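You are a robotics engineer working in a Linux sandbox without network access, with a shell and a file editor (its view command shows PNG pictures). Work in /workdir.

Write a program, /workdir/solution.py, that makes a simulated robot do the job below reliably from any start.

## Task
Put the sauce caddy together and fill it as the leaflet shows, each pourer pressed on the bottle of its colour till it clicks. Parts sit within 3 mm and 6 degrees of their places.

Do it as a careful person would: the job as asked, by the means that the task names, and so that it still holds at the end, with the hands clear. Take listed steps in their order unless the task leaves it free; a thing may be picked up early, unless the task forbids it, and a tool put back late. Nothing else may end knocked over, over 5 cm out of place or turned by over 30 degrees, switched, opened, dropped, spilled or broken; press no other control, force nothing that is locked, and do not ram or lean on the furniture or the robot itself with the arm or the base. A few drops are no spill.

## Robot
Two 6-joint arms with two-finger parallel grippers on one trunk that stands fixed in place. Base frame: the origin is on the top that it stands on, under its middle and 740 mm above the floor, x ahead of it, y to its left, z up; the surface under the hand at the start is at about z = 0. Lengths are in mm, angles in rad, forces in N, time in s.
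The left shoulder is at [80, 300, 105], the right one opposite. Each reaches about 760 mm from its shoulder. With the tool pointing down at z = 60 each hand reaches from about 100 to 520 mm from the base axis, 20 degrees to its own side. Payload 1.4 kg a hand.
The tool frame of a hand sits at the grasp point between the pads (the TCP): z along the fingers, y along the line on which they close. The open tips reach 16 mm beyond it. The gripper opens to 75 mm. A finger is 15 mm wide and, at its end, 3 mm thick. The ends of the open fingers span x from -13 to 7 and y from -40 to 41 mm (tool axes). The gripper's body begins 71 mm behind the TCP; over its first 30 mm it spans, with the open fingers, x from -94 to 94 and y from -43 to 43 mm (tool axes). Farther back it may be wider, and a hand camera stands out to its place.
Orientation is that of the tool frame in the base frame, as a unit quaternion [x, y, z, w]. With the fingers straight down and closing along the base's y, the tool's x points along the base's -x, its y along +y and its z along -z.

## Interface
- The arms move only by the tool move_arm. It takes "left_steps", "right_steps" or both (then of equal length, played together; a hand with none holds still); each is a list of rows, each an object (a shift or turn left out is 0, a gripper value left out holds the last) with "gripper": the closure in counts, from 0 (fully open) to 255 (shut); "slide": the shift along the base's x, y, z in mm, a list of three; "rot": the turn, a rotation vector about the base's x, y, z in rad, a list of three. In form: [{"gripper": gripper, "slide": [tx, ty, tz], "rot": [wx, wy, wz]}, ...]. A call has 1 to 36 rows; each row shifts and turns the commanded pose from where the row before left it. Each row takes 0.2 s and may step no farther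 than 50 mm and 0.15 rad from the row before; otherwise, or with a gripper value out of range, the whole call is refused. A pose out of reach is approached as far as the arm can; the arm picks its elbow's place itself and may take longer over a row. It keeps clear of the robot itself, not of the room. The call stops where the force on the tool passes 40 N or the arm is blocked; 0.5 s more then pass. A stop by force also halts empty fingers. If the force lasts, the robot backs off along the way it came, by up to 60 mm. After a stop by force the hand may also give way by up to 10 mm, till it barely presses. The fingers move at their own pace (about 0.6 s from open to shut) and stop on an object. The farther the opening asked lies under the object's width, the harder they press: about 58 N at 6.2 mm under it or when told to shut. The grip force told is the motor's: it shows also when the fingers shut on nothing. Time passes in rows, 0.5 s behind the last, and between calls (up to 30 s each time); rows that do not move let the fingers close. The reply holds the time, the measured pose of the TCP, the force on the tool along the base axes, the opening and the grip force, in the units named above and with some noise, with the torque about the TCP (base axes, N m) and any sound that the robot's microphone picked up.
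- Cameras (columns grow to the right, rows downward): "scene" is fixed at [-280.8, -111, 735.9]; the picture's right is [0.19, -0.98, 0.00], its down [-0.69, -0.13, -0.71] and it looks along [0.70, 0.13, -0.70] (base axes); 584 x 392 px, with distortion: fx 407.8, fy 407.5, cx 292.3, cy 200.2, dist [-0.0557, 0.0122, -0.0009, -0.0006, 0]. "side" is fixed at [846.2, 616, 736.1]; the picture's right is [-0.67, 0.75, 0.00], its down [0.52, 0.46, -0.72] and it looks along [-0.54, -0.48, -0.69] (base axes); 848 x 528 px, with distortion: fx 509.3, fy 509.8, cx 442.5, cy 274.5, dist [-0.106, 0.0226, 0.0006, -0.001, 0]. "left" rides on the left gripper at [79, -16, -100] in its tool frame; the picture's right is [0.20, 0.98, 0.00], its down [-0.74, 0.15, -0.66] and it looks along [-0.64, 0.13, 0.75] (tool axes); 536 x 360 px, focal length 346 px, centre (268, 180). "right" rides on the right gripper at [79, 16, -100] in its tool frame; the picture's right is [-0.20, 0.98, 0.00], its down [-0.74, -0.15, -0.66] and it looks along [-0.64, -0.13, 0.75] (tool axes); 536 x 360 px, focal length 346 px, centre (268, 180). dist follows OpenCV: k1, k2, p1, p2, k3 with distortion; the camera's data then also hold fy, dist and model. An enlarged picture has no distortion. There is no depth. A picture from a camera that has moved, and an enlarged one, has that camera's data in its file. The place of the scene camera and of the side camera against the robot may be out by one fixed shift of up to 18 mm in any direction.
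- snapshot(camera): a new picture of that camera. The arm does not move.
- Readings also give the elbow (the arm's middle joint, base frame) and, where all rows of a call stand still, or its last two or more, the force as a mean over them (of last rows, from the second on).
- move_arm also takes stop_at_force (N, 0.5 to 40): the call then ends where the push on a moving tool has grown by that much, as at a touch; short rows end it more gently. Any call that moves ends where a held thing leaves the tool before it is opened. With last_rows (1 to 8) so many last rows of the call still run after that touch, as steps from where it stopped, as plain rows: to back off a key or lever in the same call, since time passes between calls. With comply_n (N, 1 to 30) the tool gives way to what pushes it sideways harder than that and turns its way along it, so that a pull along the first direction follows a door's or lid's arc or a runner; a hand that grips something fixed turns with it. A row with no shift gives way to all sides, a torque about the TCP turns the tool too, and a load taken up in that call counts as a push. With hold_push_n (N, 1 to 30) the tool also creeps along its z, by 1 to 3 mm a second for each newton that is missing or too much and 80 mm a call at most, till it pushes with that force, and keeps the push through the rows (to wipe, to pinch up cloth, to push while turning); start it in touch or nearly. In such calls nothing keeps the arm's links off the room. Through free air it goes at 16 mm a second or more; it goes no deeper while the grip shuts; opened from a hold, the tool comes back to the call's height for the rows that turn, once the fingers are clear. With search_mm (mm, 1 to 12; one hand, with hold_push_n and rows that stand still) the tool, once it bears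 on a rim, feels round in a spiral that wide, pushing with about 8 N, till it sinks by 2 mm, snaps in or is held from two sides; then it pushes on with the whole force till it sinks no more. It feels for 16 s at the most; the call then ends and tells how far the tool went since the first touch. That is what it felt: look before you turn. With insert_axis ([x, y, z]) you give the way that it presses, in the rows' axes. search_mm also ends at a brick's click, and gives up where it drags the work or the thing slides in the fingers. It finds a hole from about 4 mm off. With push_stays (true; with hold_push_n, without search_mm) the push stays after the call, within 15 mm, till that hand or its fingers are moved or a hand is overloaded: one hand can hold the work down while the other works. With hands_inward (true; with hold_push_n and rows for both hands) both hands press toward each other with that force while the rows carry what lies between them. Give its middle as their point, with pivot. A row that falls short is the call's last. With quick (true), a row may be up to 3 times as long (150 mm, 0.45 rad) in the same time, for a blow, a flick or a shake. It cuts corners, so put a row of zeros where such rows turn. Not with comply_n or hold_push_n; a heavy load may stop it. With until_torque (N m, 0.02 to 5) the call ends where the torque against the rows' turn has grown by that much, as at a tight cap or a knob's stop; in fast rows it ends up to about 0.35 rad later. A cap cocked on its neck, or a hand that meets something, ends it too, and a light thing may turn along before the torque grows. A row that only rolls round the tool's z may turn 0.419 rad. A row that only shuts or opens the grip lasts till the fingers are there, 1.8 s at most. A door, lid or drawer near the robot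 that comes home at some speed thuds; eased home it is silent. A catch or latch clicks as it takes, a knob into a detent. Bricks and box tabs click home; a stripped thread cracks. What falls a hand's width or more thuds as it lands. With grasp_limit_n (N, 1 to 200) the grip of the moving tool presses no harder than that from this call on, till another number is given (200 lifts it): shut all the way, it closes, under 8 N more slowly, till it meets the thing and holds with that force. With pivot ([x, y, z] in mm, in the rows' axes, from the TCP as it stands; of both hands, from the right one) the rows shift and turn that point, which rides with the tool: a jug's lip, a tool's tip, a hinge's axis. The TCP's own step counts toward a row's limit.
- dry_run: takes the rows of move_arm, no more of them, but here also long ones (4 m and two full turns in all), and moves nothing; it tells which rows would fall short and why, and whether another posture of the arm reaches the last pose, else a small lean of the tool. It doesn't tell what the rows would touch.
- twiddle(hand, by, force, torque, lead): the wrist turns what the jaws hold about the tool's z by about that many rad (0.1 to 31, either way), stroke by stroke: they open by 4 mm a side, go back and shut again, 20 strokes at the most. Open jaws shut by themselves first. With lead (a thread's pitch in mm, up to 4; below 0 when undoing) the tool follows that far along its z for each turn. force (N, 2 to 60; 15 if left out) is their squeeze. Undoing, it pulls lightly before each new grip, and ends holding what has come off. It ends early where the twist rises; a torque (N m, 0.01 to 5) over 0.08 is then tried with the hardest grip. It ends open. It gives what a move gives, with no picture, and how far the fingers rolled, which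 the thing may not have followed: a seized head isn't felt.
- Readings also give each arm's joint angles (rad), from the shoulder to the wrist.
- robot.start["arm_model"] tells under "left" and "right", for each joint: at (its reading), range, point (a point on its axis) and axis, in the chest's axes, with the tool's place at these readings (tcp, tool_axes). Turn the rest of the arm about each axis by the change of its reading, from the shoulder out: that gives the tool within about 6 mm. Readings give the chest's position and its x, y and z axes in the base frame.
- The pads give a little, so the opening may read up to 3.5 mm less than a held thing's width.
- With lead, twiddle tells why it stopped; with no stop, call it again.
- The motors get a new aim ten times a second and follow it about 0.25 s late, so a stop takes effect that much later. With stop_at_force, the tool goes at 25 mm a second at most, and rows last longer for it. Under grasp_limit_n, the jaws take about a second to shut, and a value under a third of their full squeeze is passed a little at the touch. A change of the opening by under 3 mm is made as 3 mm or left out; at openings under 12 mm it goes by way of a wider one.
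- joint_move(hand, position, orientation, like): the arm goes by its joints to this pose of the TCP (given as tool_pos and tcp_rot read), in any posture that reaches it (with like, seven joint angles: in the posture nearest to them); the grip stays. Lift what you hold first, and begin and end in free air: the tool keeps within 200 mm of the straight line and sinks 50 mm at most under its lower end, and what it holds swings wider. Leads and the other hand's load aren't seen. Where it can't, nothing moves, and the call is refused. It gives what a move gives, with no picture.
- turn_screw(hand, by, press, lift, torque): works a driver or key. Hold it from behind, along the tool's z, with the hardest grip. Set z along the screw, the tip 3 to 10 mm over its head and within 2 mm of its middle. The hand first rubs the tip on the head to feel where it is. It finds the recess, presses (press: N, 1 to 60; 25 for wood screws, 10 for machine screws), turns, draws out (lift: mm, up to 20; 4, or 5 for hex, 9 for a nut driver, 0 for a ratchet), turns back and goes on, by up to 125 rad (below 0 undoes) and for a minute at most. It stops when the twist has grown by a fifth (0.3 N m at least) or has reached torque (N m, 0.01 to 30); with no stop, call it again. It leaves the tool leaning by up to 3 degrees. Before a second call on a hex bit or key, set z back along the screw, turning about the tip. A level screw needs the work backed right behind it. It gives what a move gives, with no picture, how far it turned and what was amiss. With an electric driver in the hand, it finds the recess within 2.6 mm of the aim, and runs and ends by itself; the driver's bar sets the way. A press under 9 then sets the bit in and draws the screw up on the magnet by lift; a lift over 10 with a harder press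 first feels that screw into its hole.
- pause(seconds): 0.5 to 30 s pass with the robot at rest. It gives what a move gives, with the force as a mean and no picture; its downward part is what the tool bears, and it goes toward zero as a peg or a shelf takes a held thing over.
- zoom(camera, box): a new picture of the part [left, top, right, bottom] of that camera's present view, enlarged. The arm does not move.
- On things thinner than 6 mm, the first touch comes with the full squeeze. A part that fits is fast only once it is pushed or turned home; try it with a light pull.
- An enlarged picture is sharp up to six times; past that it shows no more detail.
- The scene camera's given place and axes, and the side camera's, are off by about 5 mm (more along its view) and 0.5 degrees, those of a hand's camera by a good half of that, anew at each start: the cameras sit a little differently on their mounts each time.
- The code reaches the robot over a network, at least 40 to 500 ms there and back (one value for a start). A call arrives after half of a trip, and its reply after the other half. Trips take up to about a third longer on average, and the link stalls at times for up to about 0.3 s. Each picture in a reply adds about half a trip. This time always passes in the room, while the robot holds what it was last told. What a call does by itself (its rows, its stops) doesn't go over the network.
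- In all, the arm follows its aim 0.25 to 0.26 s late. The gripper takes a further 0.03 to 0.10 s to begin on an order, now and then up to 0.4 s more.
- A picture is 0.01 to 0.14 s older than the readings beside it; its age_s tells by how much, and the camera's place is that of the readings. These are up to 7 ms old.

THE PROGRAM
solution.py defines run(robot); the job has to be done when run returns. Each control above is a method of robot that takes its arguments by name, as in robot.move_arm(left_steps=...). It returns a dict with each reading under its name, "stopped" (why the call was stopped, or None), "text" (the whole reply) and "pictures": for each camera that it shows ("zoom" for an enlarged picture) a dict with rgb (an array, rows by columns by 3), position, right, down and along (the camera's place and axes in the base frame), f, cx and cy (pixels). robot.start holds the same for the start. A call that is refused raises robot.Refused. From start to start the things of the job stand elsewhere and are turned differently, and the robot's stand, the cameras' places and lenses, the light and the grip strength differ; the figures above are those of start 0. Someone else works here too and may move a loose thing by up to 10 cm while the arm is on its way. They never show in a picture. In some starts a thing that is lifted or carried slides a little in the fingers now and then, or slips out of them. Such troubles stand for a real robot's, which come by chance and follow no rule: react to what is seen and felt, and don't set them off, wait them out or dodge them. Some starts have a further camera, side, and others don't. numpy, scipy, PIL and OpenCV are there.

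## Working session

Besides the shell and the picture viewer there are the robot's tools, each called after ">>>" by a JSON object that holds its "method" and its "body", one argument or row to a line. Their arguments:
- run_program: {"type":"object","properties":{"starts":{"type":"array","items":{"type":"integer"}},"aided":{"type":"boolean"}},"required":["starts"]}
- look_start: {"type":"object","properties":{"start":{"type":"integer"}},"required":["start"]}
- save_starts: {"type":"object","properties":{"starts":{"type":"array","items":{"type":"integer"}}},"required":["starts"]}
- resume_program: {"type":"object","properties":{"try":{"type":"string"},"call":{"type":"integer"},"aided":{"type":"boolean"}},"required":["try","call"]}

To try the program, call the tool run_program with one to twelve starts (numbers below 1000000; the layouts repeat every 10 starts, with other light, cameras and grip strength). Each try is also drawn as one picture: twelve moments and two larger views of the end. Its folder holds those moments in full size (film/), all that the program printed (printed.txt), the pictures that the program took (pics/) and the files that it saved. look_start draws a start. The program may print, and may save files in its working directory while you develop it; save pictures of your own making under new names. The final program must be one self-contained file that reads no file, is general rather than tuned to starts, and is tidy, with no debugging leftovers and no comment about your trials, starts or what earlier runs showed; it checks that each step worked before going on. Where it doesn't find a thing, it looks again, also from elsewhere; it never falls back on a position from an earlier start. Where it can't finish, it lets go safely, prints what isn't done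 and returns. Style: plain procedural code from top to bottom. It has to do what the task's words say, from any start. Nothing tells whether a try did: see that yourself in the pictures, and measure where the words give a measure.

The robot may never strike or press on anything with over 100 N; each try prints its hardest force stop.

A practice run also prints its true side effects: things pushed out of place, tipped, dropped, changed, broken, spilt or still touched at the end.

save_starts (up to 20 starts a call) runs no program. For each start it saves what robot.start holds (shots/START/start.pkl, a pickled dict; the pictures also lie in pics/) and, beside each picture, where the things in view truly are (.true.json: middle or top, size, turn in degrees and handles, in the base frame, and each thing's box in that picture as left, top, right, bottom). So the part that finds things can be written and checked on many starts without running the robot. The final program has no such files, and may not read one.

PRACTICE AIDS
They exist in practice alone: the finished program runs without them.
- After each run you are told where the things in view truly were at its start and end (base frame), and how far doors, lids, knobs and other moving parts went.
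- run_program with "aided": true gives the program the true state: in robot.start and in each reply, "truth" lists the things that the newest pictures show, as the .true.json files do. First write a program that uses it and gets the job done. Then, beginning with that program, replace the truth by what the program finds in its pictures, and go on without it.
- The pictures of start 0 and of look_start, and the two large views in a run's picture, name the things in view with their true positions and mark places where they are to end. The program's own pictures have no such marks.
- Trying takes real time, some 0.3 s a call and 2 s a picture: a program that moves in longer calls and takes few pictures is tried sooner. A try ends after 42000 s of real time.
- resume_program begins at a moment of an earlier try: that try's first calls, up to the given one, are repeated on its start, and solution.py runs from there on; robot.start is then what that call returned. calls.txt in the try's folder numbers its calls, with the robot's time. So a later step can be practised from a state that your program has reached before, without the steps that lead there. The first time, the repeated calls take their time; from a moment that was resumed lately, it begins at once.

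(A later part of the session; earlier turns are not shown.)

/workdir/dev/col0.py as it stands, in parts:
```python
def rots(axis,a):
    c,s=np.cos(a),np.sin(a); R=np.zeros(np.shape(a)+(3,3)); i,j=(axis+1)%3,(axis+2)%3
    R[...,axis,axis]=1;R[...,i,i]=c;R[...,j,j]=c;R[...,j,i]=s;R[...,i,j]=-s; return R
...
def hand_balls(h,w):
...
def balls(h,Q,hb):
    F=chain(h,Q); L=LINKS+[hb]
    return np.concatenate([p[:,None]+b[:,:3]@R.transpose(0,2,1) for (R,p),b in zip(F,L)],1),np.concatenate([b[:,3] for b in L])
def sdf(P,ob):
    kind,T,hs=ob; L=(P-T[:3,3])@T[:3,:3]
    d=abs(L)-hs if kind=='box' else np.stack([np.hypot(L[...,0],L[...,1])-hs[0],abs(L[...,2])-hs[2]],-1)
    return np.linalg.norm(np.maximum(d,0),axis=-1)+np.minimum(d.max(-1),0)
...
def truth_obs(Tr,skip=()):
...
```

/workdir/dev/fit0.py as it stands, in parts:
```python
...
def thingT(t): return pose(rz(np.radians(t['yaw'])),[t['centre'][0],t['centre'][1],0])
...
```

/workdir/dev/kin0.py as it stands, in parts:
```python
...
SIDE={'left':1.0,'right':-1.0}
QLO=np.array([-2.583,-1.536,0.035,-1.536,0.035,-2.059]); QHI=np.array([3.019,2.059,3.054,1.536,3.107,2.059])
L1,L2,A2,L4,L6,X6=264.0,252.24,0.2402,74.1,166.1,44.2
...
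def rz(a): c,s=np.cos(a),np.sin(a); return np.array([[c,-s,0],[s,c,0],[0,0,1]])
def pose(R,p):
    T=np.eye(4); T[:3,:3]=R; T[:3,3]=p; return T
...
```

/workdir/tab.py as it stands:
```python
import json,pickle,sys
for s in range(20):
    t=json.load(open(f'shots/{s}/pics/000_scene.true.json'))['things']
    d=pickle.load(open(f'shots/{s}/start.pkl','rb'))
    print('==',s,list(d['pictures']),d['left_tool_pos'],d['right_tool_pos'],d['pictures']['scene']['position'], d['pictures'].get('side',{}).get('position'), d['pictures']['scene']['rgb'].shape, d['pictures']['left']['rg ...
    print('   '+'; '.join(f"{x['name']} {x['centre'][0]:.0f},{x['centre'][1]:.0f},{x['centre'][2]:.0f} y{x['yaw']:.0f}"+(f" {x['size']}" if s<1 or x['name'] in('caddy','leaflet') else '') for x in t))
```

View /workdir/start0/pics/000_side.png

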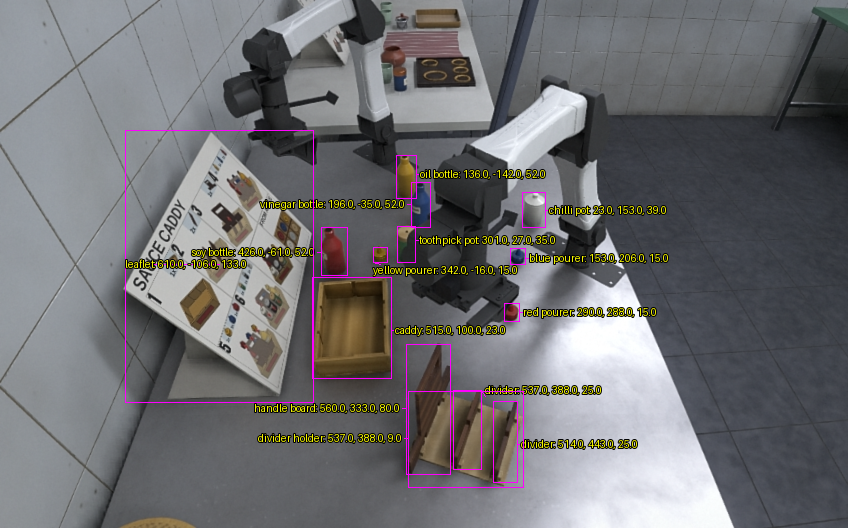

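```bash
cd /workdir; python3 tab.py | head -150; cat dev/t6.py; cat dev/t7.py
```

```text
== 0 ['scene', 'right', 'left', 'side'] [398.0, 298.0, 130.7] [306.5, -297.9, 130.7] [-280.8 -111.   735.9] [846.2 616.  736.1] (392, 584, 3) (360, 536, 3) 345.5
   caddy 515,100,23 y48 [187.0, 129.0, 46.0]; divider 514,443,25 y-157 [118.0, 6.0, 40.0]; divider 537,388,25 y-157 [118.0, 6.0, 40.0]; handle board 560,333,80 y-157 [176.0, 6.0, 150.0]; soy bottle 426,-61,52 y59 [44.0, 44.0, 103.0]; vinegar bottle 196,-35,52 y80 [44.0, 44.0, 103.0]; oil bottle 136,-142,52 y-58 [44.0, 44.0, 103.0]; chilli pot 23,153,39 y-118 [45.0, 45.0, 78.0]; pepper shaker 165,55,39 y-43 [44.0, 44.0, 78.0]; toothpick pot 301,27,35 y-32 [44.0, 44.0, 70.0]; red pourer 290,288,15 y-61 [29.0, 29.0, 30.0]; blue pourer 153,206,15 y-45 [29.0, 29.0, 30.0]; yellow pourer 342,-16,15 y-40 [29.0, 29.0, 30.0]; divider holder 537,388,9 y-157 [120.0, 150.0, 17.0]; leaflet 610,-106,133 y-135 [420.0, 193.0, 265.0]
== 1 ['scene', 'right', 'left', 'side'] [398.9, 297.6, 120.4] [388.4, -219.5, 130.8] [-105.3  334.4  792.7] [1024.6  160.   792.1] (392, 584, 3) (360, 536, 3) 345.5
   caddy 453,-60,23 y30 [187.0, 129.0, 46.0]; divider 747,-49,25 y166; divider 732,-108,25 y166; handle board 717,-166,80 y166; soy bottle 89,-8,52 y-177; vinegar bottle 249,49,52 y-118; oil bottle 201,-106,52 y-159; chilli pot 273,-204,39 y-128; pepper shaker 365,96,39 y12; toothpick pot 71,-101,35 y-26; red pourer 272,159,15 y152; blue pourer 544,77,15 y118; yellow pourer 272,-36,15 y123; leaflet 514,-360,133 y-178 [420.0, 193.0, 265.0]; divider holder 732,-108,9 y166
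== 2 ['scene', 'right', 'left', 'side'] [167.9, 536.0, 129.1] [307.4, -298.0, 130.6] [559.9 778.8 896.6] [ 913.5 1550.3 1024. ] (392, 584, 3) (360, 536, 3) 345.5
   caddy 334,119,23 y121 [187.0, 129.0, 46.0]; divider 508,488,25 y-153; divider 535,435,25 y-153; handle board 562,381,80 y-153; soy bottle 436,13,52 y124; vinegar bottle 53,-70,52 y-40; oil bottle 455,277,52 y172; chilli pot 246,28,39 y139; pepper shaker 178,-92,39 y116; toothpick pot 255,328,35 y64; red pourer 158,-10,15 y-81; blue pourer 348,323,15 y151; yellow pourer 351,-93,15 y53; leaflet 567,-70,133 y-137 [420.0, 193.0, 265.0]; divider holder 535,435,9 y-153
== 3 ['scene', 'right', 'left', 'side'] [397.8, 298.0, 136.6] [388.0, -219.4, 131.0] [1037.9  374.   621.8] [-119.7  414.3  778.1] (392, 584, 3) (360, 536, 3) 345.5
   caddy 437,26,23 y-89 [187.0, 129.0, 46.0]; divider 715,93,25 y166; divider 701,34,25 y166; handle board 686,-24,80 y166; soy bottle 306,-21,52 y30; vinegar bottle 316,73,52 y111; oil bottle 211,-113,52 y-89; chilli pot 384,201,39 y-35; pepper shaker 232,119,39 y-113; toothpick pot 21,-151,35 y-124; red pourer 1,92,15 y-65; blue pourer 160,131,15 y91; yellow pourer 185,4,15 y-152; leaflet 354,-351,133 y-174 [420.0, 193.0, 265.0]; divider holder 701,34,9 y166
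== 4 ['scene', 'right', 'left', 'side'] [396.8, 297.9, 133.9] [397.3, -298.0, 131.5] [747.8 360.6 910.1] [-144.4  293.8  865.4] (392, 584, 3) (360, 536, 3) 345.5
   caddy 404,-106,23 y50 [187.0, 129.0, 46.0]; divider 637,119,25 y176; divider 633,59,25 y176; handle board 629,-1,80 y176; soy bottle 28,104,52 y-68; vinegar bottle 242,-210,52 y-19; oil bottle 213,-121,52 y-84; chilli pot 190,15,39 y32; pepper shaker 46,-101,39 y-23; toothpick pot 347,115,35 y-76; red pourer 258,86,15 y-36; blue pourer 179,78,15 y-166; yellow pourer 489,119,15 y116; leaflet 521,-377,133 y-176 [420.0, 193.0, 265.0]; divider holder 633,59,9 y176
== 5 ['scene', 'right', 'left', 'side'] [399.6, 297.6, 113.9] [387.6, -219.6, 131.0] [772.3 392.5 819.6] [-271.8  296.9 1090.7] (392, 584, 3) (360, 536, 3) 345.5
   caddy 428,27,23 y-177 [187.0, 129.0, 46.0]; divider 640,167,25 y-158; divider 662,112,25 y-158; handle board 685,56,80 y-158; soy bottle 289,-153,52 y-91; vinegar bottle 190,-256,52 y95; oil bottle 201,-113,52 y130; chilli pot 235,41,39 y-162; pepper shaker 88,87,39 y-136; toothpick pot 283,-57,35 y-60; blue pourer 410,210,15 y-11; yellow pourer 204,-50,15 y98; leaflet 567,-286,133 y-172 [420.0, 193.0, 265.0]; divider holder 662,112,9 y-158
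== 6 ['scene', 'right', 'left', 'side'] [400.0, 298.1, 112.4] [397.8, -297.9, 130.9] [ 279.8  326.  1407.5] [880.1 880.7 401.1] (392, 584, 3) (360, 536, 3) 345.5
   caddy 455,135,23 y41 [187.0, 129.0, 46.0]; divider 491,481,25 y-146; divider 525,431,25 y-146; handle board 558,381,80 y-146; soy bottle 146,165,52 y-23; vinegar bottle 348,-230,52 y59; oil bottle 172,-4,52 y85; chilli pot 211,58,39 y53; pepper shaker 380,323,39 y126; toothpick pot 455,-185,35 y93; red pourer 66,147,15 y-40; blue pourer 345,28,15 y-77; yellow pourer 420,-123,15 y139; divider holder 525,431,9 y-146; leaflet 689,-2,133 y-143 [420.0, 193.0, 265.0]
== 7 ['scene', 'right', 'left', 'side'] [398.3, 297.9, 131.3] [299.4, -242.2, 130.8] [1004.8  134.9  813.1] [1392.6  648.9 1331.6] (392, 584, 3) (360, 536, 3) 345.5
   caddy 401,-17,23 y173 [187.0, 129.0, 46.0]; divider 725,81,25 y173; divider 717,22,25 y173; handle board 710,-38,80 y173; soy bottle 575,-59,52 y-152; vinegar bottle -64,-125,52 y-42; oil bottle 348,111,52 y15; chilli pot 181,-169,39 y-90; pepper shaker 117,-83,39 y-52; toothpick pot 204,13,35 y-160; red pourer 53,99,15 y154; blue pourer 371,-143,15 y-154; yellow pourer 357,223,15 y-7; leaflet 428,-353,133 y178 [420.0, 193.0, 265.0]; divider holder 717,22,9 y173
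== 8 ['scene', 'right', 'left', 'side'] [397.8, 297.7, 131.3] [307.2, -298.1, 130.4] [-340.3 -177.3  742.1] [ 944.1 1042.3  947. ] (392, 584, 3) (360, 536, 3) 345.5
   caddy 293,331,23 y-14 [187.0, 129.0, 46.0]; divider 566,444,25 y-139; divider 605,399,25 y-139; handle board 645,354,80 y-139; soy bottle 185,-228,52 y48; vinegar bottle 400,-38,52 y-152; oil bottle 390,84,52 y-141; chilli pot 241,0,39 y52; pepper shaker 446,29,39 y134; toothpick pot 470,131,35 y-105; red pourer 170,98,15 y-116; blue pourer 345,-130,15 y115; yellow pourer 268,137,15 y103; divider holder 605,399,9 y-139; leaflet 584,-125,133 y-136 [420.0, 193.0, 265.0]
== 9 ['scene', 'right', 'left', 'side'] [398.4, 297.7, 125.4] [398.0, -297.8, 130.7] [-430.2  404.7 1081.2] [850.8 213.3 821.9] (392, 584, 3) (360, 536, 3) 345.5
   caddy 360,129,23 y-56 [187.0, 129.0, 46.0]; divider 573,-75,25 y172; divider 564,-134,25 y172; handle board 556,-194,80 y172; soy bottle 247,-195,52 y-156; vinegar bottle 65,-136,52 y-40; oil bottle 261,-118,52 y24; chilli pot -17,-217,39 y-143; pepper shaker 161,-56,39 y-10; toothpick pot 359,-107,35 y80; red pourer 190,109,15 y178; blue pourer 143,215,15 y-14; yellow pourer 294,-56,15 y6; leaflet 352,-403,133 y177 [420.0, 193.0, 265.0]; divider holder 564,-134,9 y172
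== 10 ['scene', 'right', 'left', 'side'] [398.3, 298.0, 130.9] [306.7, -297.9, 130.6] [-286.8 -130.3  719.1] [-944.1 -402.8  999.8] (392, 584, 3) (360, 536, 3) 345.5
   caddy 515,100,23 y48 [187.0, 129.0, 46.0]; divider 514,443,25 y-157; divider 537,388,25 y-157; handle board 560,333,80 y-157; soy bottle 426,-61,52 y59; vinegar bottle 196,-35,52 y80; oil bottle 136,-142,52 y-58; chilli pot 23,153,39 y-118; pepper shaker 165,55,39 y-43; toothpick pot 301,27,35 y-32; red pourer 290,288,15 y-61; blue pourer 153,206,15 y-45; yellow pourer 342,-16,15 y-40; divider holder 537,388,9 y-157; leaflet 610,-106,133 y-135 [420.0, 193.0, 265.0]
== 11 ['scene', 'right', 'left', 'side'] [399.4, 297.5, 120.3] [388.6, -219.5, 131.1] [-128.6  294.9  791.5] [-606.9  540.2 1314.4] (392, 584, 3) (360, 536, 3) 345.5
   caddy 453,-60,23 y30 [187.0, 129.0, 46.0]; divider 747,-49,25 y166; divider 732,-108,25 y166; handle board 717,-166,80 y166; soy bottle 89,-8,52 y-177; vinegar bottle 249,49,52 y-118; oil bottle 201,-106,52 y-159; chilli pot 273,-204,39 y-128; pepper shaker 365,96,39 y12; toothpick pot 71,-101,35 y-26; red pourer 272,159,15 y152; blue pourer 544,77,15 y118; yellow pourer 272,-36,15 y123; leaflet 514,-360,133 y-178 [420.0, 193.0, 265.0]; divider holder 732,-108,9 y166
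== 12 ['scene', 'right', 'left', 'side'] [167.7, 535.8, 129.0] [307.2, -297.9, 130.6] [ 759.6 1175.4  918.2] [-183.7 -226.4  868.7] (392, 584, 3) (360, 536, 3) 345.5
   caddy 334,119,23 y121 [187.0, 129.0, 46.0]; divider 508,488,25 y-153; divider 535,435,25 y-153; handle board 562,381,80 y-153; soy bottle 436,13,52 y124; vinegar bottle 53,-70,52 y-40; oil bottle 455,277,52 y172; chilli pot 246,28,39 y139; pepper shaker 178,-92,39 y116; toothpick pot 255,328,35 y64; red pourer 158,-10,15 y-81; blue pourer 348,323,15 y151; yellow pourer 351,-93,15 y53; leaflet 567,-70,133 y-137 [420.0, 193.0, 265.0]; divider holder 535,435,9 y-153
== 13 ['scene', 'right', 'left', 'side'] [398.1, 297.9, 136.5] [387.7, -219.5, 131.0] [899.4 399.7 765.7] [-677.   171.5  777.9] (392, 584, 3) (360, 536, 3) 345.5
   caddy 437,26,23 y-89 [187.0, 129.0, 46.0]; divider 715,93,25 y166; divider 701,34,25 y166; handle board 686,-24,80 y166; soy bottle 306,-21,52 y30; vinegar bottle 316,73,52 y111; oil bottle 211,-113,52 y-89; chilli pot 384,201,39 y-35; pepper shaker 232,119,39 y-113; toothpick pot 21,-151,35 y-124; red pourer 1,92,15 y-65; blue pourer 160,131,15 y91; yellow pourer 185,4,15 y-152; leaflet 354,-351,133 y-174 [420.0, 193.0, 265.0]; divider holder 701,34,9 y166
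== 14 ['scene', 'right', 'left', 'side'] [397.1, 297.6, 133.8] [397.4, -297.7, 131.8] [936.1 146.7 846.4] [1261.8  638.  1406.6] (392, 584, 3) (360, 536, 3) 345.5
   caddy 404,-106,23 y50 [187.0, 129.0, 46.0]; divider 637,119,25 y176; divider 633,59,25 y176; handle board 629,-1,80 y176; soy bottle 28,104,52 y-68; vinegar bottle 242,-210,52 y-19; oil bottle 213,-121,52 y-84; chilli pot 190,15,39 y32; pepper shaker 46,-101,39 y-23; toothpick pot 347,115,35 y-76; red pourer 258,86,15 y-36; blue pourer 179,78,15 y-166; yellow pourer 489,119,15 y116; leaflet 521,-377,133 y-176 [420.0, 193.0, 265.0]; divider holder 633,59,9 y176
== 15 ['scene', 'right', 'left', 'side'] [399.8, 297.7, 114.0] [387.5, -219.7, 130.9] [1073.9  274.   591.5] [-233.7  313.1  591.3] (392, 584, 3) (360, 536, 3) 345.5
   caddy 428,27,23 y-177 [187.0, 129.0, 46.0]; divider 640,167,25 y-158; divider 662,112,25 y-158; handle board 685,56,80 y-158; soy bottle 289,-153,52 y-91; vinegar bottle 190,-256,52 y95; oil bottle 201,-113,52 y130; chilli pot 235,41,39 y-162; pepper shaker 88,87,39 y-136; toothpick pot 283,-57,35 y-60; red pourer 316,301,15 y126; blue pourer 410,210,15 y-11; yellow pourer 204,-50,15 y98; leaflet 567,-286,133 y-172 [420.0, 193.0, 265.0]; divider holder 662,112,9 y-158
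== 16 ['scene', 'right', 'left', 'side'] [399.4, 298.0, 112.3] [397.6, -297.8, 130.9] [-570.7  154.4 1495.7] [ 938.4 1422.2 1085.1] (392, 584, 3) (360, 536, 3) 345.5
   caddy 455,135,23 y41 [187.0, 129.0, 46.0]; divider 491,481,25 y-146; divider 525,431,25 y-146; handle board 558,381,80 y-146; soy bottle 146,165,52 y-23; vinegar bottle 348,-230,52 y59; oil bottle 172,-4,52 y85; chilli pot 211,58,39 y53; pepper shaker 380,323,39 y126; toothpick pot 455,-185,35 y93; red pourer 66,147,15 y-40; blue pourer 345,28,15 y-77; yellow pourer 420,-123,15 y139; divider holder 525,431,9 y-146; leaflet 689,-2,133 y-143 [420.0, 193.0, 265.0]
== 17 ['scene', 'right', 'left', 'side'] [398.2, 297.7, 131.4] [299.4, -241.9, 130.6] [909.1 154.5 897.5] [-202.   168.7  898.5] (392, 584, 3) (360, 536, 3) 345.5
   caddy 401,-17,23 y173 [187.0, 129.0, 46.0]; divider 725,81,25 y173; divider 717,22,25 y173; handle board 710,-38,80 y173; soy bottle 575,-59,52 y-152; vinegar bottle -64,-125,52 y-42; oil bottle 348,111,52 y15; chilli pot 181,-169,39 y-90; pepper shaker 117,-83,39 y-52; toothpick pot 204,13,35 y-160; red pourer 53,99,15 y154; blue pourer 371,-143,15 y-154; yellow pourer 357,223,15 y-7; leaflet 428,-353,133 y178 [420.0, 193.0, 265.0]; divider holder 717,22,9 y173
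== 18 ['scene', 'right', 'left', 'side'] [398.2, 297.8, 131.2] [307.1, -298.1, 130.4] [985.5 388.6 824.2] [ 274.5  358.6 1117.5] (392, 584, 3) (360, 536, 3) 345.5
   caddy 293,331,23 y-14 [187.0, 129.0, 46.0]; divider 566,444,25 y-139; divider 605,399,25 y-139; handle board 645,354,80 y-139; soy bottle 185,-228,52 y48; vinegar bottle 400,-38,52 y-152; oil bottle 390,84,52 y-141; chilli pot 241,0,39 y52; pepper shaker 446,29,39 y134; toothpick pot 470,131,35 y-105; red pourer 170,98,15 y-116; blue pourer 345,-130,15 y115; yellow pourer 268,137,15 y103; divider holder 605,399,9 y-139; leaflet 584,-125,133 y-136 [420.0, 193.0, 265.0]
== 19 ['scene', 'right', 'left', 'side'] [398.5, 297.7, 125.5] [397.9, -297.7, 130.8] [-342.6  404.7 1146.1] [806.9 169.4 868.2] (392, 584, 3) (360, 536, 3) 345.5
   caddy 360,129,23 y-56 [187.0, 129.0, 46.0]; divider 573,-75,25 y172; divider 564,-134,25 y172; handle board 556,-194,80 y172; soy bottle 247,-195,52 y-156; vinegar bottle 65,-136,52 y-40; oil bottle 261,-118,52 y24; chilli pot -17,-217,39 y-143; pepper shaker 161,-56,39 y-10; toothpick pot 359,-107,35 y80; red pourer 190,109,15 y178; blue pourer 143,215,15 y-14; yellow pourer 294,-56,15 y6; leaflet 352,-403,133 y177 [420.0, 193.0, 265.0]; divider holder 564,-134,9 y172
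from mod0 import *
import pickle,sys
from scipy.optimize import least_squares
np.set_printoptions(precision=2,suppress=True,linewidth=170)
def grav(h,q):
    # gravity torque per joint by finite differences of potential energy
    def U(Q):
        F=chain(h,Q); return 9.81e-3*(1.47*(F[0][1]+F[0][0]@[0,0,132.])[:,2]+.98*(F[1][1]+F[1][0]@[-54,0,121.])[:,2]+.47*(F[2][1]+F[2][0]@[0,0,55.])[:,2]+.4*(F[2][1]+F[2][0]@[0,0,74.])[:,2]+.7*(F[3][1]+F[3][0]@[-44,0,-100.])[:,2])
    u=U(np.vstack([q,q+1e-4*np.eye(6)])); return -(u[1:]-u[0])/1e-4
def solve(TC,D,h,terms,verbose=True):
    D=[d for d in D if d[0]==h and d[5]>.55]
    G=[grav(h,d[1]) for d in D]
    names={'off':(6,.05),'eye':(6,[3,3,3,.007,.007,.007]),'cad':(3,[.4,.4,.006]),'base':(6,[5,5,5,.02,.02,.02]),'comp':(6,[.003,.003,.003,.015,.015,.015]),'back':(6,.01),'tool':(6,[8,8,8,.05,.05,.05]),'sc':(6,.02),'len':(2,3)}
    sl={};k=0;S=[]
    for n in terms: sl[n]=slice(k,k+names[n][0]);k+=names[n][0];S+=list(np.broadcast_to(names[n][1],names[n][0]))
    S=np.array(S)
    def g(x,n): return (x*S)[sl[n]] if n in sl else np.zeros(names[n][0])
    def errs(x):
        out=[]
        c=g(x,'cad'); Tc=TC@exp(np.array([c[0],c[1],0,0,0,c[2]])); B=pose(np.eye(3),[60,300*SIDE[h],0])
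        for i,(d,gv) in enumerate(zip(D,G)):
            q=ik(h,d[2]); q=d[1] if q is None else (q+d[1])/2
            prev=D[i-1][1]
            qt=q+g(x,'off')+g(x,'comp')*gv+g(x,'back')*np.r_[np.sign(q-prev)[0],np.tanh(gv[1:]/.05)]+g(x,'sc')*(q-[0,0,1.7,.9,1.57,0])
            Tt=B@exp(g(x,'base'))@inv(B)@fk(h,qt)@exp(g(x,'tool'))@CAM[h]@exp(g(x,'eye'))
            out.append(log(inv(d[3])@inv(Tt)@Tc))
        return np.array(out)
    Ls=[np.linalg.cholesky(np.linalg.inv(np.linalg.inv(d[4])+np.diag([.5,.5,.5,.002,.002,.002])**2)).T for d in D]
    r=least_squares(lambda x:np.r_[np.concatenate([L@e for L,e in zip(Ls,errs(x))]),x],np.zeros(k),loss='soft_l1')
    e=errs(r.x)
    print(h,terms,len(D),'cost %.0f'%r.cost,'med abs',np.median(abs(e),0)*[1,1,1,57,57,57])
    if verbose:
        for n in terms: print('    ',n,g(r.x,n)*([1,1,1,57.3,57.3,57.3] if n in('eye','base','tool') else [1,1,57.3] if n=='cad' else 57.3))
    return e,D
if __name__=='__main__':
    TC,D=pickle.load(open(f'cal_{sys.argv[1]}.pkl','rb'))
    for h in SIDE:
        for t in (['off'],['off','comp'],['off','base'],['off','tool'],['off','back'],['off','sc'],['off','comp','base'],['off','comp','base','tool','back','sc']): solve(TC,D,h,t+['eye','cad'],len(t)>2)
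from mod0 import *
import pickle,sys
from scipy.optimize import least_squares
import fit0
np.set_printoptions(precision=1,suppress=True,linewidth=170)
PR={'bottle':[(21,0),(22,1.5),(22,70),(11,90),(11,101.5),(9.7,103),(7.8,103)],
'chilli':[(21,0),(22,1.5),(22,60),(22.5,60.1),(22.5,64),(5,69),(5,72),(7,73),(7,77),(5,78)],
'pepper':[(21,0),(22,1.5),(22,62),(21.5,63),(21.5,71),(18,76),(10,78)],
'toothpick':[(21,0),(22,1.5),(22,60),(22,67),(19,70),(3,70)],
'pourer':[(14.3,0),(14.3,15.5),(13,17),(5.5,17),(3,30),(2,30)]}
CR={'bottle':[1,2,3,4,6],'chilli':[1,2,4,7,8],'pepper':[1,2,4,5,6],'toothpick':[1,2,3,4,5],'pourer':[0,1,4,5]}
def pts(pr,cr,C):
    pr=np.array(pr,float); P=[];D=[]; rc=np.hypot(C[0],C[1]); pc=np.arctan2(C[1],C[0])
    for i,((r0,z0),(r1,z1)) in enumerate(zip(pr,pr[1:])):
        L=np.hypot(r1-r0,z1-z0); nr,nz=(z1-z0)/L,(r0-r1)/L
        if nr<.05: continue
        k=(r0-nz*(C[2]-z0)/nr)/rc
        if abs(k)>=1: continue
        n=NS[i]
        for s in(-1,1):
            a=pc+s*np.arccos(k)
            for t in (np.arange(n)+.5)/max(n,1):
                r=r0+t*(r1-r0); P.append([r*np.cos(a),r*np.sin(a),z0+t*(z1-z0)]); D.append([(r1-r0)/L*np.cos(a),(r1-r0)/L*np.sin(a),(z1-z0)/L])
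    for i in cr:
        r,z=pr[i]
        for a in np.arange(0,6.28,6.2832/NC[i]): P.append([r*np.cos(a),r*np.sin(a),z]); D.append([-np.sin(a),np.cos(a),0])
    return np.array(P),np.array(D)
def hid(P,C,pr):
    pr=np.array(pr); d=C-P; d/=np.linalg.norm(d,axis=1)[:,None]; Q=P[:,None]+d[:,None]*np.arange(1,120,1.)[None,:,None]
    return (np.hypot(Q[...,0],Q[...,1])<np.interp(Q[...,2],pr[:,1]+np.arange(len(pr))*1e-3,pr[:,0],0,0)-.25).any(1)
rows=[]
for kind in PR:
    pr=PR[kind]; a=np.array(pr); NS=(np.linalg.norm(np.diff(a,axis=0),axis=1)/2).astype(int); NC=(a[:,0]*3+8).astype(int)
    V=[]
    for s in [0,1,2,3,4,5,16,7,8,9]:
        Tr,out=pickle.load(open(f'../runs/005_start{s}/z.pkl','rb')); sh={}
        for cam,n,p in out:
            t=[t for t in Tr if t['name']==n]
            if not t: continue
            T0=inv(camT(p))@thingT(t[0])
            if n=='caddy':
                T,r=fit(p,coarse(p,T0,CB,woodmask(p['rgb']),100,[0]),CE,CB,prior=(10,10,10,.01,.01,.02),sig=(8,5,3,2,1.5,1,1)); sh[cam]=(camT(p)@T)[:3,3]-thingT(t[0])[:3,3] if r['q']>.6 else None
            if kind in n and sh.get(cam) is not None and len(V)<14:
                T0=inv(camT(p))@pose(np.eye(3),sh[cam])@thingT(t[0]); F=feat(p['rgb'],1.5); C=inv(T0)[:3,3]
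                P,D=pts(pr,CR[kind],C); v=~hid(P,C,pr); uv=pix(p,app(T0,P[v]))-.5; tt=pix(p,app(T0,P[v]+.1*D[v]))-.5-uv; tt/=np.linalg.norm(tt,axis=1)[:,None]
                gx=cv2.Sobel(F,-1,1,0)/4; gy=cv2.Sobel(F,-1,0,1)/4; g=np.mgrid[-50:51:2,-50:51:2].reshape(2,-1).T; q=(uv[None]+g[:,None]).astype('f4')
                sc=np.tanh(np.linalg.norm(cv2.remap(gx,q[...,0],q[...,1],1)*tt[:,1:]-cv2.remap(gy,q[...,0],q[...,1],1)*tt[:,:1],axis=2)/.08).mean(1)
                if sc.max()>.5: T0[:2,3]+=g[sc.argmax()]*T0[2,3]/p['f']; V.append([p,T0,F])
    a=np.array(pr,float); a0=a.copy()
    for sg in (6,4,3,2,2,1.5,1.5):
        M=[]
        for p,T,F in V:
            C=inv(T)[:3,3]; P,D=pts(a,CR[kind],C); v=~hid(P,C,a); uv=pix(p,app(T,P))-.5; tt=pix(p,app(T,P+.1*D))-.5-uv; tt/=np.linalg.norm(tt,axis=1)[:,None]; n=np.c_[tt[:,1],-tt[:,0]]
            s,G=search(F,uv,n,int(sg*2.5+3)); w=G**2/(G**2+.05**2)*np.exp(-.5*(s/sg)**2); w/=w.sum(1,keepdims=True)+.15; ws=w.sum(1)*v; r=(w*s).sum(1)/(w.sum(1)+1e-9)
            J=[]
            for k in range(a.size):
                b=a.copy(); b.flat[k]+=.01; P2,_=pts(b,CR[kind],C); J.append(((pix(p,app(T,P2))-.5-uv)*n).sum(1)/.01 if len(P2)==len(P) else 0*r)
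            M.append((np.array(J).T,n*p['f']/T[2,3],r,ws))
        N=a.size+2*len(V); A=np.zeros((N,N)); b=np.zeros(N)
        for i,(J,K,r,w) in enumerate(M):
            Z=np.zeros((len(r),N)); Z[:,:a.size]=J; Z[:,a.size+2*i:a.size+2*i+2]=K; A+=Z.T@(Z*w[:,None])/sg**2; b+=Z.T@(w*r)/sg**2
        pw=np.r_[np.ones(a.size)*8,np.ones(2*len(V))*.01]; pw[[1,3,a.size-1]]=1e5; b[:a.size]-=pw[:a.size]*(a-a0).ravel()
        d=np.linalg.solve(A+np.diag(pw),b); a+=d[:a.size].reshape(-1,2)
        for i,v in enumerate(V): v[1][:2,3]+=d[a.size+2*i:a.size+2*i+2]
    print(kind,len(V),[tuple(map(float,x)) for x in a.round(1)])
    ims=[]
    for p,T,F in sorted(V,key=lambda v:inv(v[1])[2,3]/v[1][2,3])[:2]:
        C=inv(T)[:3,3]; P,D=pts(a,CR[kind],C); im=np.clip(255*(p['rgb'][:,:,::-1]/255.)**.7,0,255).astype('u1'); uv=pix(p,app(T,P[~hid(P,C,a)]))
        for u in uv: cv2.circle(im,(int(u[0]),int(u[1])),1,(255,0,255),-1)
        c=(uv.max(0)+uv.min(0))/2; k=(uv.max(0)-uv.min(0)).max()*1.1/400
        ims.append(cv2.warpAffine(im,np.array([[k,0,c[0]-k*150],[0,k,c[1]-k*200]]),(300,400),flags=cv2.WARP_INVERSE_MAP|1))
    rows.append(np.vstack(ims))
cv2.imwrite('../m.png',np.hstack(rows))
```

```bash
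cd /workdir/dev; cat > f0.py <<'EOF'
from mod0 import *
import pickle,sys
def vik(h,T):
    s=SIDE[h]; R=T[:,:3,:3]
    w=T[:,:3,3]-R@[X6,0,L6]-[60,300*s,105.]
    a=np.arctan2(w[:,1],w[:,0]); M=rots(2,-a)@R
    b=-np.arcsin(np.clip(M[:,1,2],-1,1)); p=np.arctan2(M[:,0,2],M[:,2,2])%(2*np.pi)
    c=np.arctan2(M[:,1,0],M[:,1,1])
    r=np.hypot(w[:,0],w[:,1])-20-L4*np.sin(p); z=w[:,2]-L4*np.cos(p)
    k=(r*r+z*z-L1*L1-L2*L2)/(2*L1*L2)
    e=np.arccos(np.clip(k,-1,1)); q2=np.arctan2(r,z)-np.arctan2(L2*np.sin(e),L1+L2*np.cos(e))
    q=np.stack([-s*a,q2,e+A2,p-q2-e-A2,np.pi/2-s*b,-s*c],1)
    m=np.minimum(q-QLO,QHI-q).min(1)
    ext=L1+L2-np.hypot(r,z)
    return q,np.minimum(np.degrees(m),ext)
def clear(h,Q,hb,obs):
    P,r=balls(h,Q,hb); d=np.minimum(P[...,2]-r,40)
    for ob in obs:
        near=(abs(P-ob[1][:3,3])<abs(ob[1][:3,:3])@ob[2]+r[:,None]+20).all(-1)
        d[near]=np.minimum(d[near],sdf(P[near],ob)-np.broadcast_to(r,near.shape)[near])
    return d.min(1)
def layout(s):
    import json,glob
    Tr={}
    for k in (s,s+10):
        for f in glob.glob(f'../shots/{k}/pics/*.true.json'):
            J=json.load(open(f)); J=J if isinstance(J,list) else J['things']
            for t in J: Tr[t['name']+(str(t['centre'][1]) if t['name']=='divider' else '')]=t
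    return list(Tr.values())
def tools(P,az,tilt):
    T=np.tile(np.eye(4),(len(az),1,1)); T[:,:3,:3]=rots(2,az)@rots(1,np.pi-tilt); T[:,:3,3]=P; return T
def up(T,z):
    T=T.copy(); T[:,2,3]+=z; return T
def score(h,T,w,obs,lift,sel=None):
    q0,m0=vik(h,T); q1,m1=vik(h,up(T,lift)); m=np.minimum(m0,m1); c=np.full(len(T),-99.); ok=m>0
    if ok.any():
        hb=hand_balls(h,w); c[ok]=np.minimum(clear(h,q0[ok],hb,obs),clear(h,q1[ok],hb,obs))
    return m,c
def B(T,c,hs,k='box'): return (k,T@pose(np.eye(3),c),np.array(hs,float))
if __name__=='__main__':
  for s in range(10):
    Tr=layout(s); N={t['name']:t for t in Tr}; TC=thingT(N['caddy']); TH=thingT(N['divider holder'])
    fixed=truth_obs([N['leaflet']]); small=truth_obs([t for t in Tr if t['name'].split()[-1] in('bottle','pot','shaker','pourer')])[3:]
    print('L',s)
    walls=[B(TC,[0,y,23],[93.5,4,23]) for y in(-60.2,60.2)]+[B(TC,[x,0,23],[4,64,23]) for x in(-89.5,89.5)]
    hold=[B(TH,[0,0,8.5],[60,75,8.5])]
    hb=[B(TH,[0,60,80],[45,3,75]),B(TH,[0,60,25],[88,3,20])]
    cy=np.radians(N['caddy']['yaw']); hy=np.radians(N['divider holder']['yaw'])
    for name,y,G in (('div-60',-60,[(x,32) for x in(-40,-20,20,40)]),('div0',0,[(x,32) for x in(-40,-20,20,40)]),('handle',60,[(x,32) for x in(-70,70)]+[(x,z) for x in(-35,35) for z in(60,90)]+[(0,140)])):
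        C=np.array([(x,z,d,t) for x,z in G for d in(0,1) for t in range(-60,65,5)],float)
        res=[]
        for h in SIDE:
            T=TH@tools(np.c_[C[:,0],y+0*C[:,0],C[:,1]+5],C[:,2]*np.pi,np.radians(C[:,3]))
            m,c=score(h,T,24,fixed+hold+walls+(hb if y!=60 else [])+([B(TH,[0,-60,25],[59,3,20])] if 0 else []),20); _,c2=score(h,T,24,small,20)
            for slot in ((-29.5,29.5) if y!=60 else (0,)):
              for fl in(0,1):
                S=TC@pose(rz(fl*np.pi+(np.pi/2 if y!=60 else 0)),[slot,0,6])
                T=S@tools(np.c_[C[:,0],0*C[:,0],C[:,1]],C[:,2]*np.pi,np.radians(C[:,3]))
                m2,d=score(h,T,16,fixed+hold+walls+(hb if y!=60 else []),48); _,d2=score(h,T,16,small,48)
                for i in range(len(C)): res.append((min(m[i],m2[i],c[i]*1.5,d[i]*1.5,c2[i],d2[i],12)-abs(C[i,3])*.02-abs(C[i,0])*.01,min(m[i],m2[i],c[i]*1.5,d[i]*1.5,12)-abs(C[i,3])*.02,h,slot,C[i],m[i],c[i],c2[i],m2[i],d[i],d2[i]))
        for k in(0,1):
            r=max(res,key=lambda r:r[k])
            if k==0 or first<7: print('  ',name,'%.0f'%r[k],r[2],r[3],r[4].astype(int),'pick m%.0f c%.0f s%.0f place m%.0f c%.0f s%.0f'%r[5:],'(ignoring small)'*k)
            first=r[0]
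EOF
python3 - <<'EOF'
import json,glob
J=json.load(open(glob.glob('/workdir/shots/0/pics/*scene.true.json')[0])); print(type(J), str(J)[:300])
EOF
time python3 f0.py
```

```text
<class 'dict'> {'time_s': 0.0, 'things': [{'name': 'caddy', 'centre': [515.0, 100.0, 23.0], 'size': [187.0, 129.0, 46.0], 'yaw': 48.0, 'tilt': 0, 'foot_top_z': [0.0, 46.0], 'box': [234, 143, 314, 212]}, {'name': 'divider', 'centre': [514.0, 443.0, 25.0], 'size': [118.0, 6.0, 40.0], 'yaw': -157.0, 'tilt': 0, 'foot_
L 0
   div-60 8 left -29.5 [20 32  1 55] pick m48 c6 s9 place m53 c7 s10 
   div0 8 left -29.5 [20 32  1 55] pick m52 c6 s9 place m53 c7 s10 
   handle 10 left 0 [-35  90   1  60] pick m68 c40 s40 place m14 c12 s40 
L 1
   div-60 -149 right -29.5 [ 20  32   0 -10] pick m-136 c-99 s-99 place m7 c1 s21 
   div-60 -149 right -29.5 [40 32  0 -5] pick m-138 c-99 s-99 place m6 c-5 s21 (ignoring small)
   div0 -149 right -29.5 [20 32  0  0] pick m-137 c-99 s-99 place m8 c6 s22 
   div0 -148 right -29.5 [20 32  0  0] pick m-137 c-99 s-99 place m8 c6 s22 (ignoring small)
   handle 11 right 0 [35 60  1 55] pick m24 c10 s37 place m44 c38 s38 
L 2
   div-60 8 left 29.5 [20 32  1 55] pick m51 c6 s9 place m32 c7 s10 
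   div0 8 left 29.5 [20 32  1 55] pick m54 c6 s9 place m32 c7 s10 
   handle 11 left 0 [  0 140   1  30] pick m13 c40 s40 place m25 c40 s40 
L 3
   div-60 -5 left -29.5 [-20  32   1  60] pick m2 c-2 s-2 place m52 c-1 s-3 
   div-60 8 left -29.5 [20 32  1 55] pick m23 c6 s9 place m52 c7 s-8 (ignoring small)
   div0 -9 left -29.5 [20 32  1 55] pick m15 c6 s9 place m52 c7 s-8 
   div0 8 left -29.5 [20 32  1 55] pick m15 c6 s9 place m52 c7 s-8 (ignoring small)
   handle 0 right 0 [35 60  1 60] pick m2 c4 s26 place m35 c27 s27 
   handle 11 left 0 [35 90  1 60] pick m16 c13 s40 place m33 c40 s-9 (ignoring small)
L 4
   div-60 6 left -29.5 [-20  32   1  45] pick m22 c5 s9 place m63 c20 s23 
   div-60 8 left -29.5 [20 32  1 55] pick m74 c6 s-21 place m66 c7 s10 (ignoring small)
   div0 8 left -29.5 [20 32  1 55] pick m69 c6 s9 place m66 c7 s10 
   handle 0 right 0 [70 32  1 35] pick m2 c7 s21 place m44 c1 s2 
   handle 11 right 0 [35 60  1 50] pick m21 c31 s40 place m40 c40 s-0 (ignoring small)
L 5
   div-60 6 left -29.5 [-20  32   1  45] pick m14 c4 s22 place m45 c20 s23 
   div-60 6 left -29.5 [-20  32   1  45] pick m14 c4 s22 place m45 c20 s23 (ignoring small)
   div0 6 left -29.5 [-20  32   1  55] pick m7 c6 s9 place m42 c10 s10 
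   div0 6 left -29.5 [-20  32   1  55] pick m7 c6 s9 place m42 c10 s10 (ignoring small)
   handle -22 right 0 [35 90  1 60] pick m7 c10 s12 place m44 c40 s-20 
   handle 6 right 0 [35 90  1 60] pick m7 c10 s12 place m44 c40 s-20 (ignoring small)
L 6
   div-60 8 left -29.5 [20 32  1 55] pick m47 c6 s9 place m39 c7 s10 
   div0 8 left -29.5 [-20  32   1  55] pick m63 c6 s9 place m47 c10 s10 
   handle 11 left 0 [35 60  1 20] pick m26 c40 s40 place m14 c40 s40 
L 7
   div-60 7 left -29.5 [20 32  1 55] pick m9 c6 s9 place m37 c7 s10 
   div0 -5 left -29.5 [20 32  1 60] pick m8 c-2 s-2 place m32 c-1 s-1 
   div0 -5 left -29.5 [20 32  1 60] pick m8 c-2 s-2 place m32 c-1 s-1 (ignoring small)
   handle -12 right 0 [35 60  1 60] pick m7 c26 s-3 place m36 c27 s-11 
   handle 6 right 0 [35 60  1 60] pick m7 c26 s-3 place m36 c27 s-11 (ignoring small)
L 8
   div-60 8 left 29.5 [20 32  1 55] pick m62 c6 s9 place m11 c7 s10 
   div0 8 left 29.5 [20 32  1 55] pick m57 c6 s9 place m11 c7 s10 
   handle 11 left 0 [35 60  1 35] pick m13 c40 s40 place m29 c40 s40 
L 9
   div-60 8 right 29.5 [20 32  1 55] pick m56 c6 s9 place m61 c7 s10 
   div0 8 right 29.5 [20 32  1 55] pick m61 c6 s9 place m61 c7 s10 
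   handle 5 right 0 [-35  90   1  60] pick m67 c40 s40 place m7 c12 s40 
   handle 6 right 0 [-35  90   1  60] pick m67 c40 s40 place m7 c12 s40 (ignoring small)
real	0m3.685s
user	0m3.464s
sys	0m0.192s
```

```bash
cd /workdir/dev; cat > f1.py <<'EOF'
from f0 import *
CELL={'soy bottle':(-59,29.5),'vinegar bottle':(0,29.5),'oil bottle':(59,29.5),'red pourer':(-59,29.5),'blue pourer':(0,29.5),'yellow pourer':(59,29.5),'chilli pot':(-59,-29.5),'pepper shaker':(0,-29.5),'toothpick pot':(59,-29.5)}
def body(T,n):
    if 'bottle' in n: return [B(T,[0,0,38],[22,22,38],'cyl'),B(T,[0,0,80],[16,16,5],'cyl'),B(T,[0,0,94],[10,10,9],'cyl')]
    if 'pourer' in n: return [B(T,[0,0,8.5],[14.5,14.5,8.5],'cyl'),B(T,[0,0,23],[5,5,7],'cyl')]
    return [B(T,[0,0,35],[22,22,35],'cyl'),B(T,[0,0,74],[8,8,4],'cyl')]
az,tl=[a.ravel() for a in np.meshgrid(np.radians(np.arange(0,360,10)),np.radians(np.arange(-50,65,10)))]
for s in range(10):
    Tr=layout(s); N={t['name']:t for t in Tr}; TC=thingT(N['caddy']); TH=thingT(N['divider holder'])
    fixed=truth_obs([N['leaflet']])+[B(TC,[0,0,23],[93.5,64,23]),B(TH,[0,0,8.5],[60,75,8.5]),B(TC,[0,0,81],[45,3,75])]
    O={n:body(thingT(N[n]),n) for n in CELL}
    print('L',s)
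    for n,(x,y) in CELL.items():
        own=O.pop(n); z0=6+(96 if 'pourer' in n else 0); gz,w,lift=(97,20,46) if 'bottle' in n else (12,29,14) if 'pourer' in n else (58,44,46)
        obs=fixed+sum(O.values(),[]); S=TC@pose(np.eye(3),[x,y,z0]); out=[]
        for h in SIDE:
            m,c=score(h,tools(thingT(N[n])[:3,3]+[0,0,gz+(6 if 'pourer' in n else 0)],az,tl),w+20,obs+own,20); a=np.minimum(m,c*2+(6 if 'pourer' in n else 0)).reshape(12,36).max(1)
            m,c=score(h,tools(S[:3,3]+[0,0,gz+(6 if 'pourer' in n else 0)],az,tl),w+6,obs,lift); b=np.minimum(m,c*2).reshape(12,36).max(1)
            out.append(h[0]+' '+''.join('#' if v>=8 else '+' if v>3 else '.' for v in a)+' '+''.join('#' if v>=8 else '+' if v>3 else '.' for v in b)+(' OK' if (np.minimum(a,b)>=8).any() else ' ok' if (np.minimum(a,b)>3).any() else '   '))
        print('  %-14s'%n,' | '.join(out))
        O[n]=body(S,n)
EOF
time python3 f1.py
```

```text
L 0
  soy bottle     l ###.....#### ####...+#### OK | r #####+###### #+.......### OK
  vinegar bottle l ############ ###+.....### OK | r ############ ...........# OK
  oil bottle     l ####+.+##### ###.....#### OK | r ############ ............   
  red pourer     l .+#########. ####+..##### OK | r .........+#. ##.......### OK
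  blue pourer    l .+#########. +++++...+### OK | r .+###..####. ............   
  yellow pourer  l .++######... ###+....#### OK | r .+#########. ...........+   
  chilli pot     l ############ ............    | r ############ .........++# OK
  pepper shaker  l ############ ............    | r ############ ............   
  toothpick pot  l ############ ............    | r ############ ............   
L 1
  soy bottle     l ############ ###+....#### OK | r +########### ####+..+#### OK
  vinegar bottle l ############ #++......### OK | r ############ ###+......## OK
  oil bottle     l #####+###### ##.......### OK | r +########### ##........## OK
  red pourer     l .+#########. ###+...##### OK | r .+###+.####. #####++##### OK
  blue pourer    l .+##+..####. ++++....+### OK | r .........#+. #+##......++ ok
  yellow pourer  l .+#########. ##......+### OK | r .+#########. ##+.....##+# OK
  chilli pot     l ###+....#### ............    | r ############ ++...++..++# OK
  pepper shaker  l ############ ............    | r ####+..##### ............   
  toothpick pot  l ############ ............    | r ############ ............   
L 2
  soy bottle     l ####+..##### .####+###### OK | r ...#...##### ####+..##### OK
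  vinegar bottle l ############ #####++..### OK | r ############ ##++.....### OK
  oil bottle     l ############ #####+++#### OK | r ............ ##+.....+###   
  red pourer     l .+#########. #####+###### OK | r .+#########. ####+..##### OK
  blue pourer    l .+#########. #######.+### OK | r ............ ++++....+###   
  yellow pourer  l .+#########. ############ OK | r .+#########. ###.....#### OK
  chilli pot     l ############ .....++..... ok | r ############ ............   
  pepper shaker  l ############ .....++..... ok | r ############ ............   
  toothpick pot  l ############ ++...++..++# OK | r ..........+# ............   
L 3
  soy bottle     l ############ ####...+#.## OK | r ############ ............   
  vinegar bottle l ############ ............    | r +####.+##### ............   
  oil bottle     l #####+###### ........#... OK | r ############ ##++......## OK
  red pourer     l .+####..###. ####+..##### OK | r .+######..+. .........#+. ok
  blue pourer    l .+#########. .......+.... ok | r .+#########. ............   
  yellow pourer  l .+#########. ........##+. OK | r .+#########. ###+...+#### OK
  chilli pot     l ############ .+.......++# OK | r .........### ++........+# OK
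  pepper shaker  l ############ .+........+# OK | r ############ ..........+# OK
  toothpick pot  l ############ ++.......++# OK | r ############ .........++# OK
L 4
  soy bottle     l ############ ..+......### OK | r ############ #####+++#### OK
  vinegar bottle l +##.....#### ##+......### OK | r ############ #####....### OK
  oil bottle     l ####+.+##### ##++....#### OK | r ############ ####...+#### OK
  red pourer     l .+#########. ##++....#### OK | r .+#########. ############ OK
  blue pourer    l .+#########. ...+....+### OK | r .+#########. #####++.+### OK
  yellow pourer  l .+#########. ###+....#### OK | r .........##. ####+..##### OK
  chilli pot     l ############ ............    | r ############ ++...++..++# OK
  pepper shaker  l ############ ............    | r ############ .....++..... ok
  toothpick pot  l ############ ............    | r ####+..##### ............   
L 5
  soy bottle     l ###+....#### ##......#..# OK | r .########### ##.......+## OK
  vinegar bottle l #........### ##+........# OK | r +++++####### ###+.....### OK
  oil bottle     l #####+###### .###+..+.+## OK | r ############ ####+..##### OK
  red pourer     l .+#########. ..+.....##++ OK | r ..........#. ##.......### OK
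  blue pourer    l .+#########. ..+....+.... ok | r .........##. ####....+### OK
  yellow pourer  l .+#########. ####+.+##### OK | r .+#########. ####+.+##### OK
  chilli pot     l ############ ++........+# OK | r ++########## ............   
  pepper shaker  l ############ .+...+....+# OK | r ############ ............   
  toothpick pot  l ############ .+...+...++# OK | r ############ ++........+# OK
L 6
  soy bottle     l ############ #####+.##### OK | r ####+..##### ##.......### OK
  vinegar bottle l ..........## ####+....### OK | r ############ ...........# OK
  oil bottle     l +########### ####+...#### OK | r ############ ...........+ ok
  red pourer     l .+#########. #####+###### OK | r .+#########. ##+......### OK
  blue pourer    l .+#########. ++###+..+### OK | r .+#########. ............   
  yellow pourer  l .+++....###. ####+..##### OK | r .+#########. ............   
  chilli pot     l ############ .+....+...+. ok | r ############ ++.......++# OK
  pepper shaker  l ############ ......+..... ok | r ...........+ ............   
  toothpick pot  l ..........## ............    | r #####+.##### ............   
L 7
  soy bottle     l ..........## ##......+..# OK | r +........### ###+.....### OK
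  vinegar bottle l #####.+##### ###........# OK | r ############ ####+....### OK
  oil bottle     l ############ ####+..+.### OK | r ###+...+#### #####+.##### OK
  red pourer     l .+#########. ..+.....##++ OK | r .+#########. ###++...#### OK
  blue pourer    l .+##...+###. ..+......... ok | r .+#########. #####...+### OK
  yellow pourer  l .+#########. ####+..##### OK | r .........##. #####+###### OK
  chilli pot     l #####+.##### ++........+# OK | r ############ ............   
  pepper shaker  l ..+######### .+...+....+# OK | r ############ ............   
  toothpick pot  l ############ .+...+...++# OK | r ############ ++...++...++ ok
L 8
  soy bottle     l ##+.....#### ####++##.### OK | r +++++####### ............   
  vinegar bottle l ####...##### .####+#...++ OK | r #####+###### ............   
  oil bottle     l ############ +####+###.+# OK | r ####...+#### ............   
  red pourer     l .+#########. ############ OK | r .+#########. ............   
  blue pourer    l .+###..####. ++######.... OK | r .+#########. ............   
  yellow pourer  l .+#########. ############ OK | r .+#########. ............   
  chilli pot     l ############ ++...++..++# OK | r ############ ..........+# OK
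  pepper shaker  l #####+###### .+...++...++ ok | r ####+..##### ..........+# OK
  toothpick pot  l ############ ++...++..+++ ok | r .........### ...........# OK
L 9
  soy bottle     l #++.....#### #####+##+### OK | r ############ +........... ok
  vinegar bottle l .####+###### .+##++#...+# OK | r ############ ............   
  oil bottle     l ####+..##### .+##+.+##.+# OK | r ############ ##........+# OK
  red pourer     l .+#########. ############ OK | r .+#########. .........##. OK
  blue pourer    l .+#########. +++##+##.... OK | r .+##+..####. ............   
  yellow pourer  l ..#########. +++##.###### OK | r .+#########. ##+......### OK
  chilli pot     l ####...+#### ++...++..++# OK | r ##########.. ++.......++# ok
  pepper shaker  l ############ .+...++...+# OK | r ############ ..........+# OK
  toothpick pot  l ####+..##### .+...++..++# OK | r ############ ++.......++# OK
real	0m12.073s
user	0m11.865s
sys	0m0.341s
```

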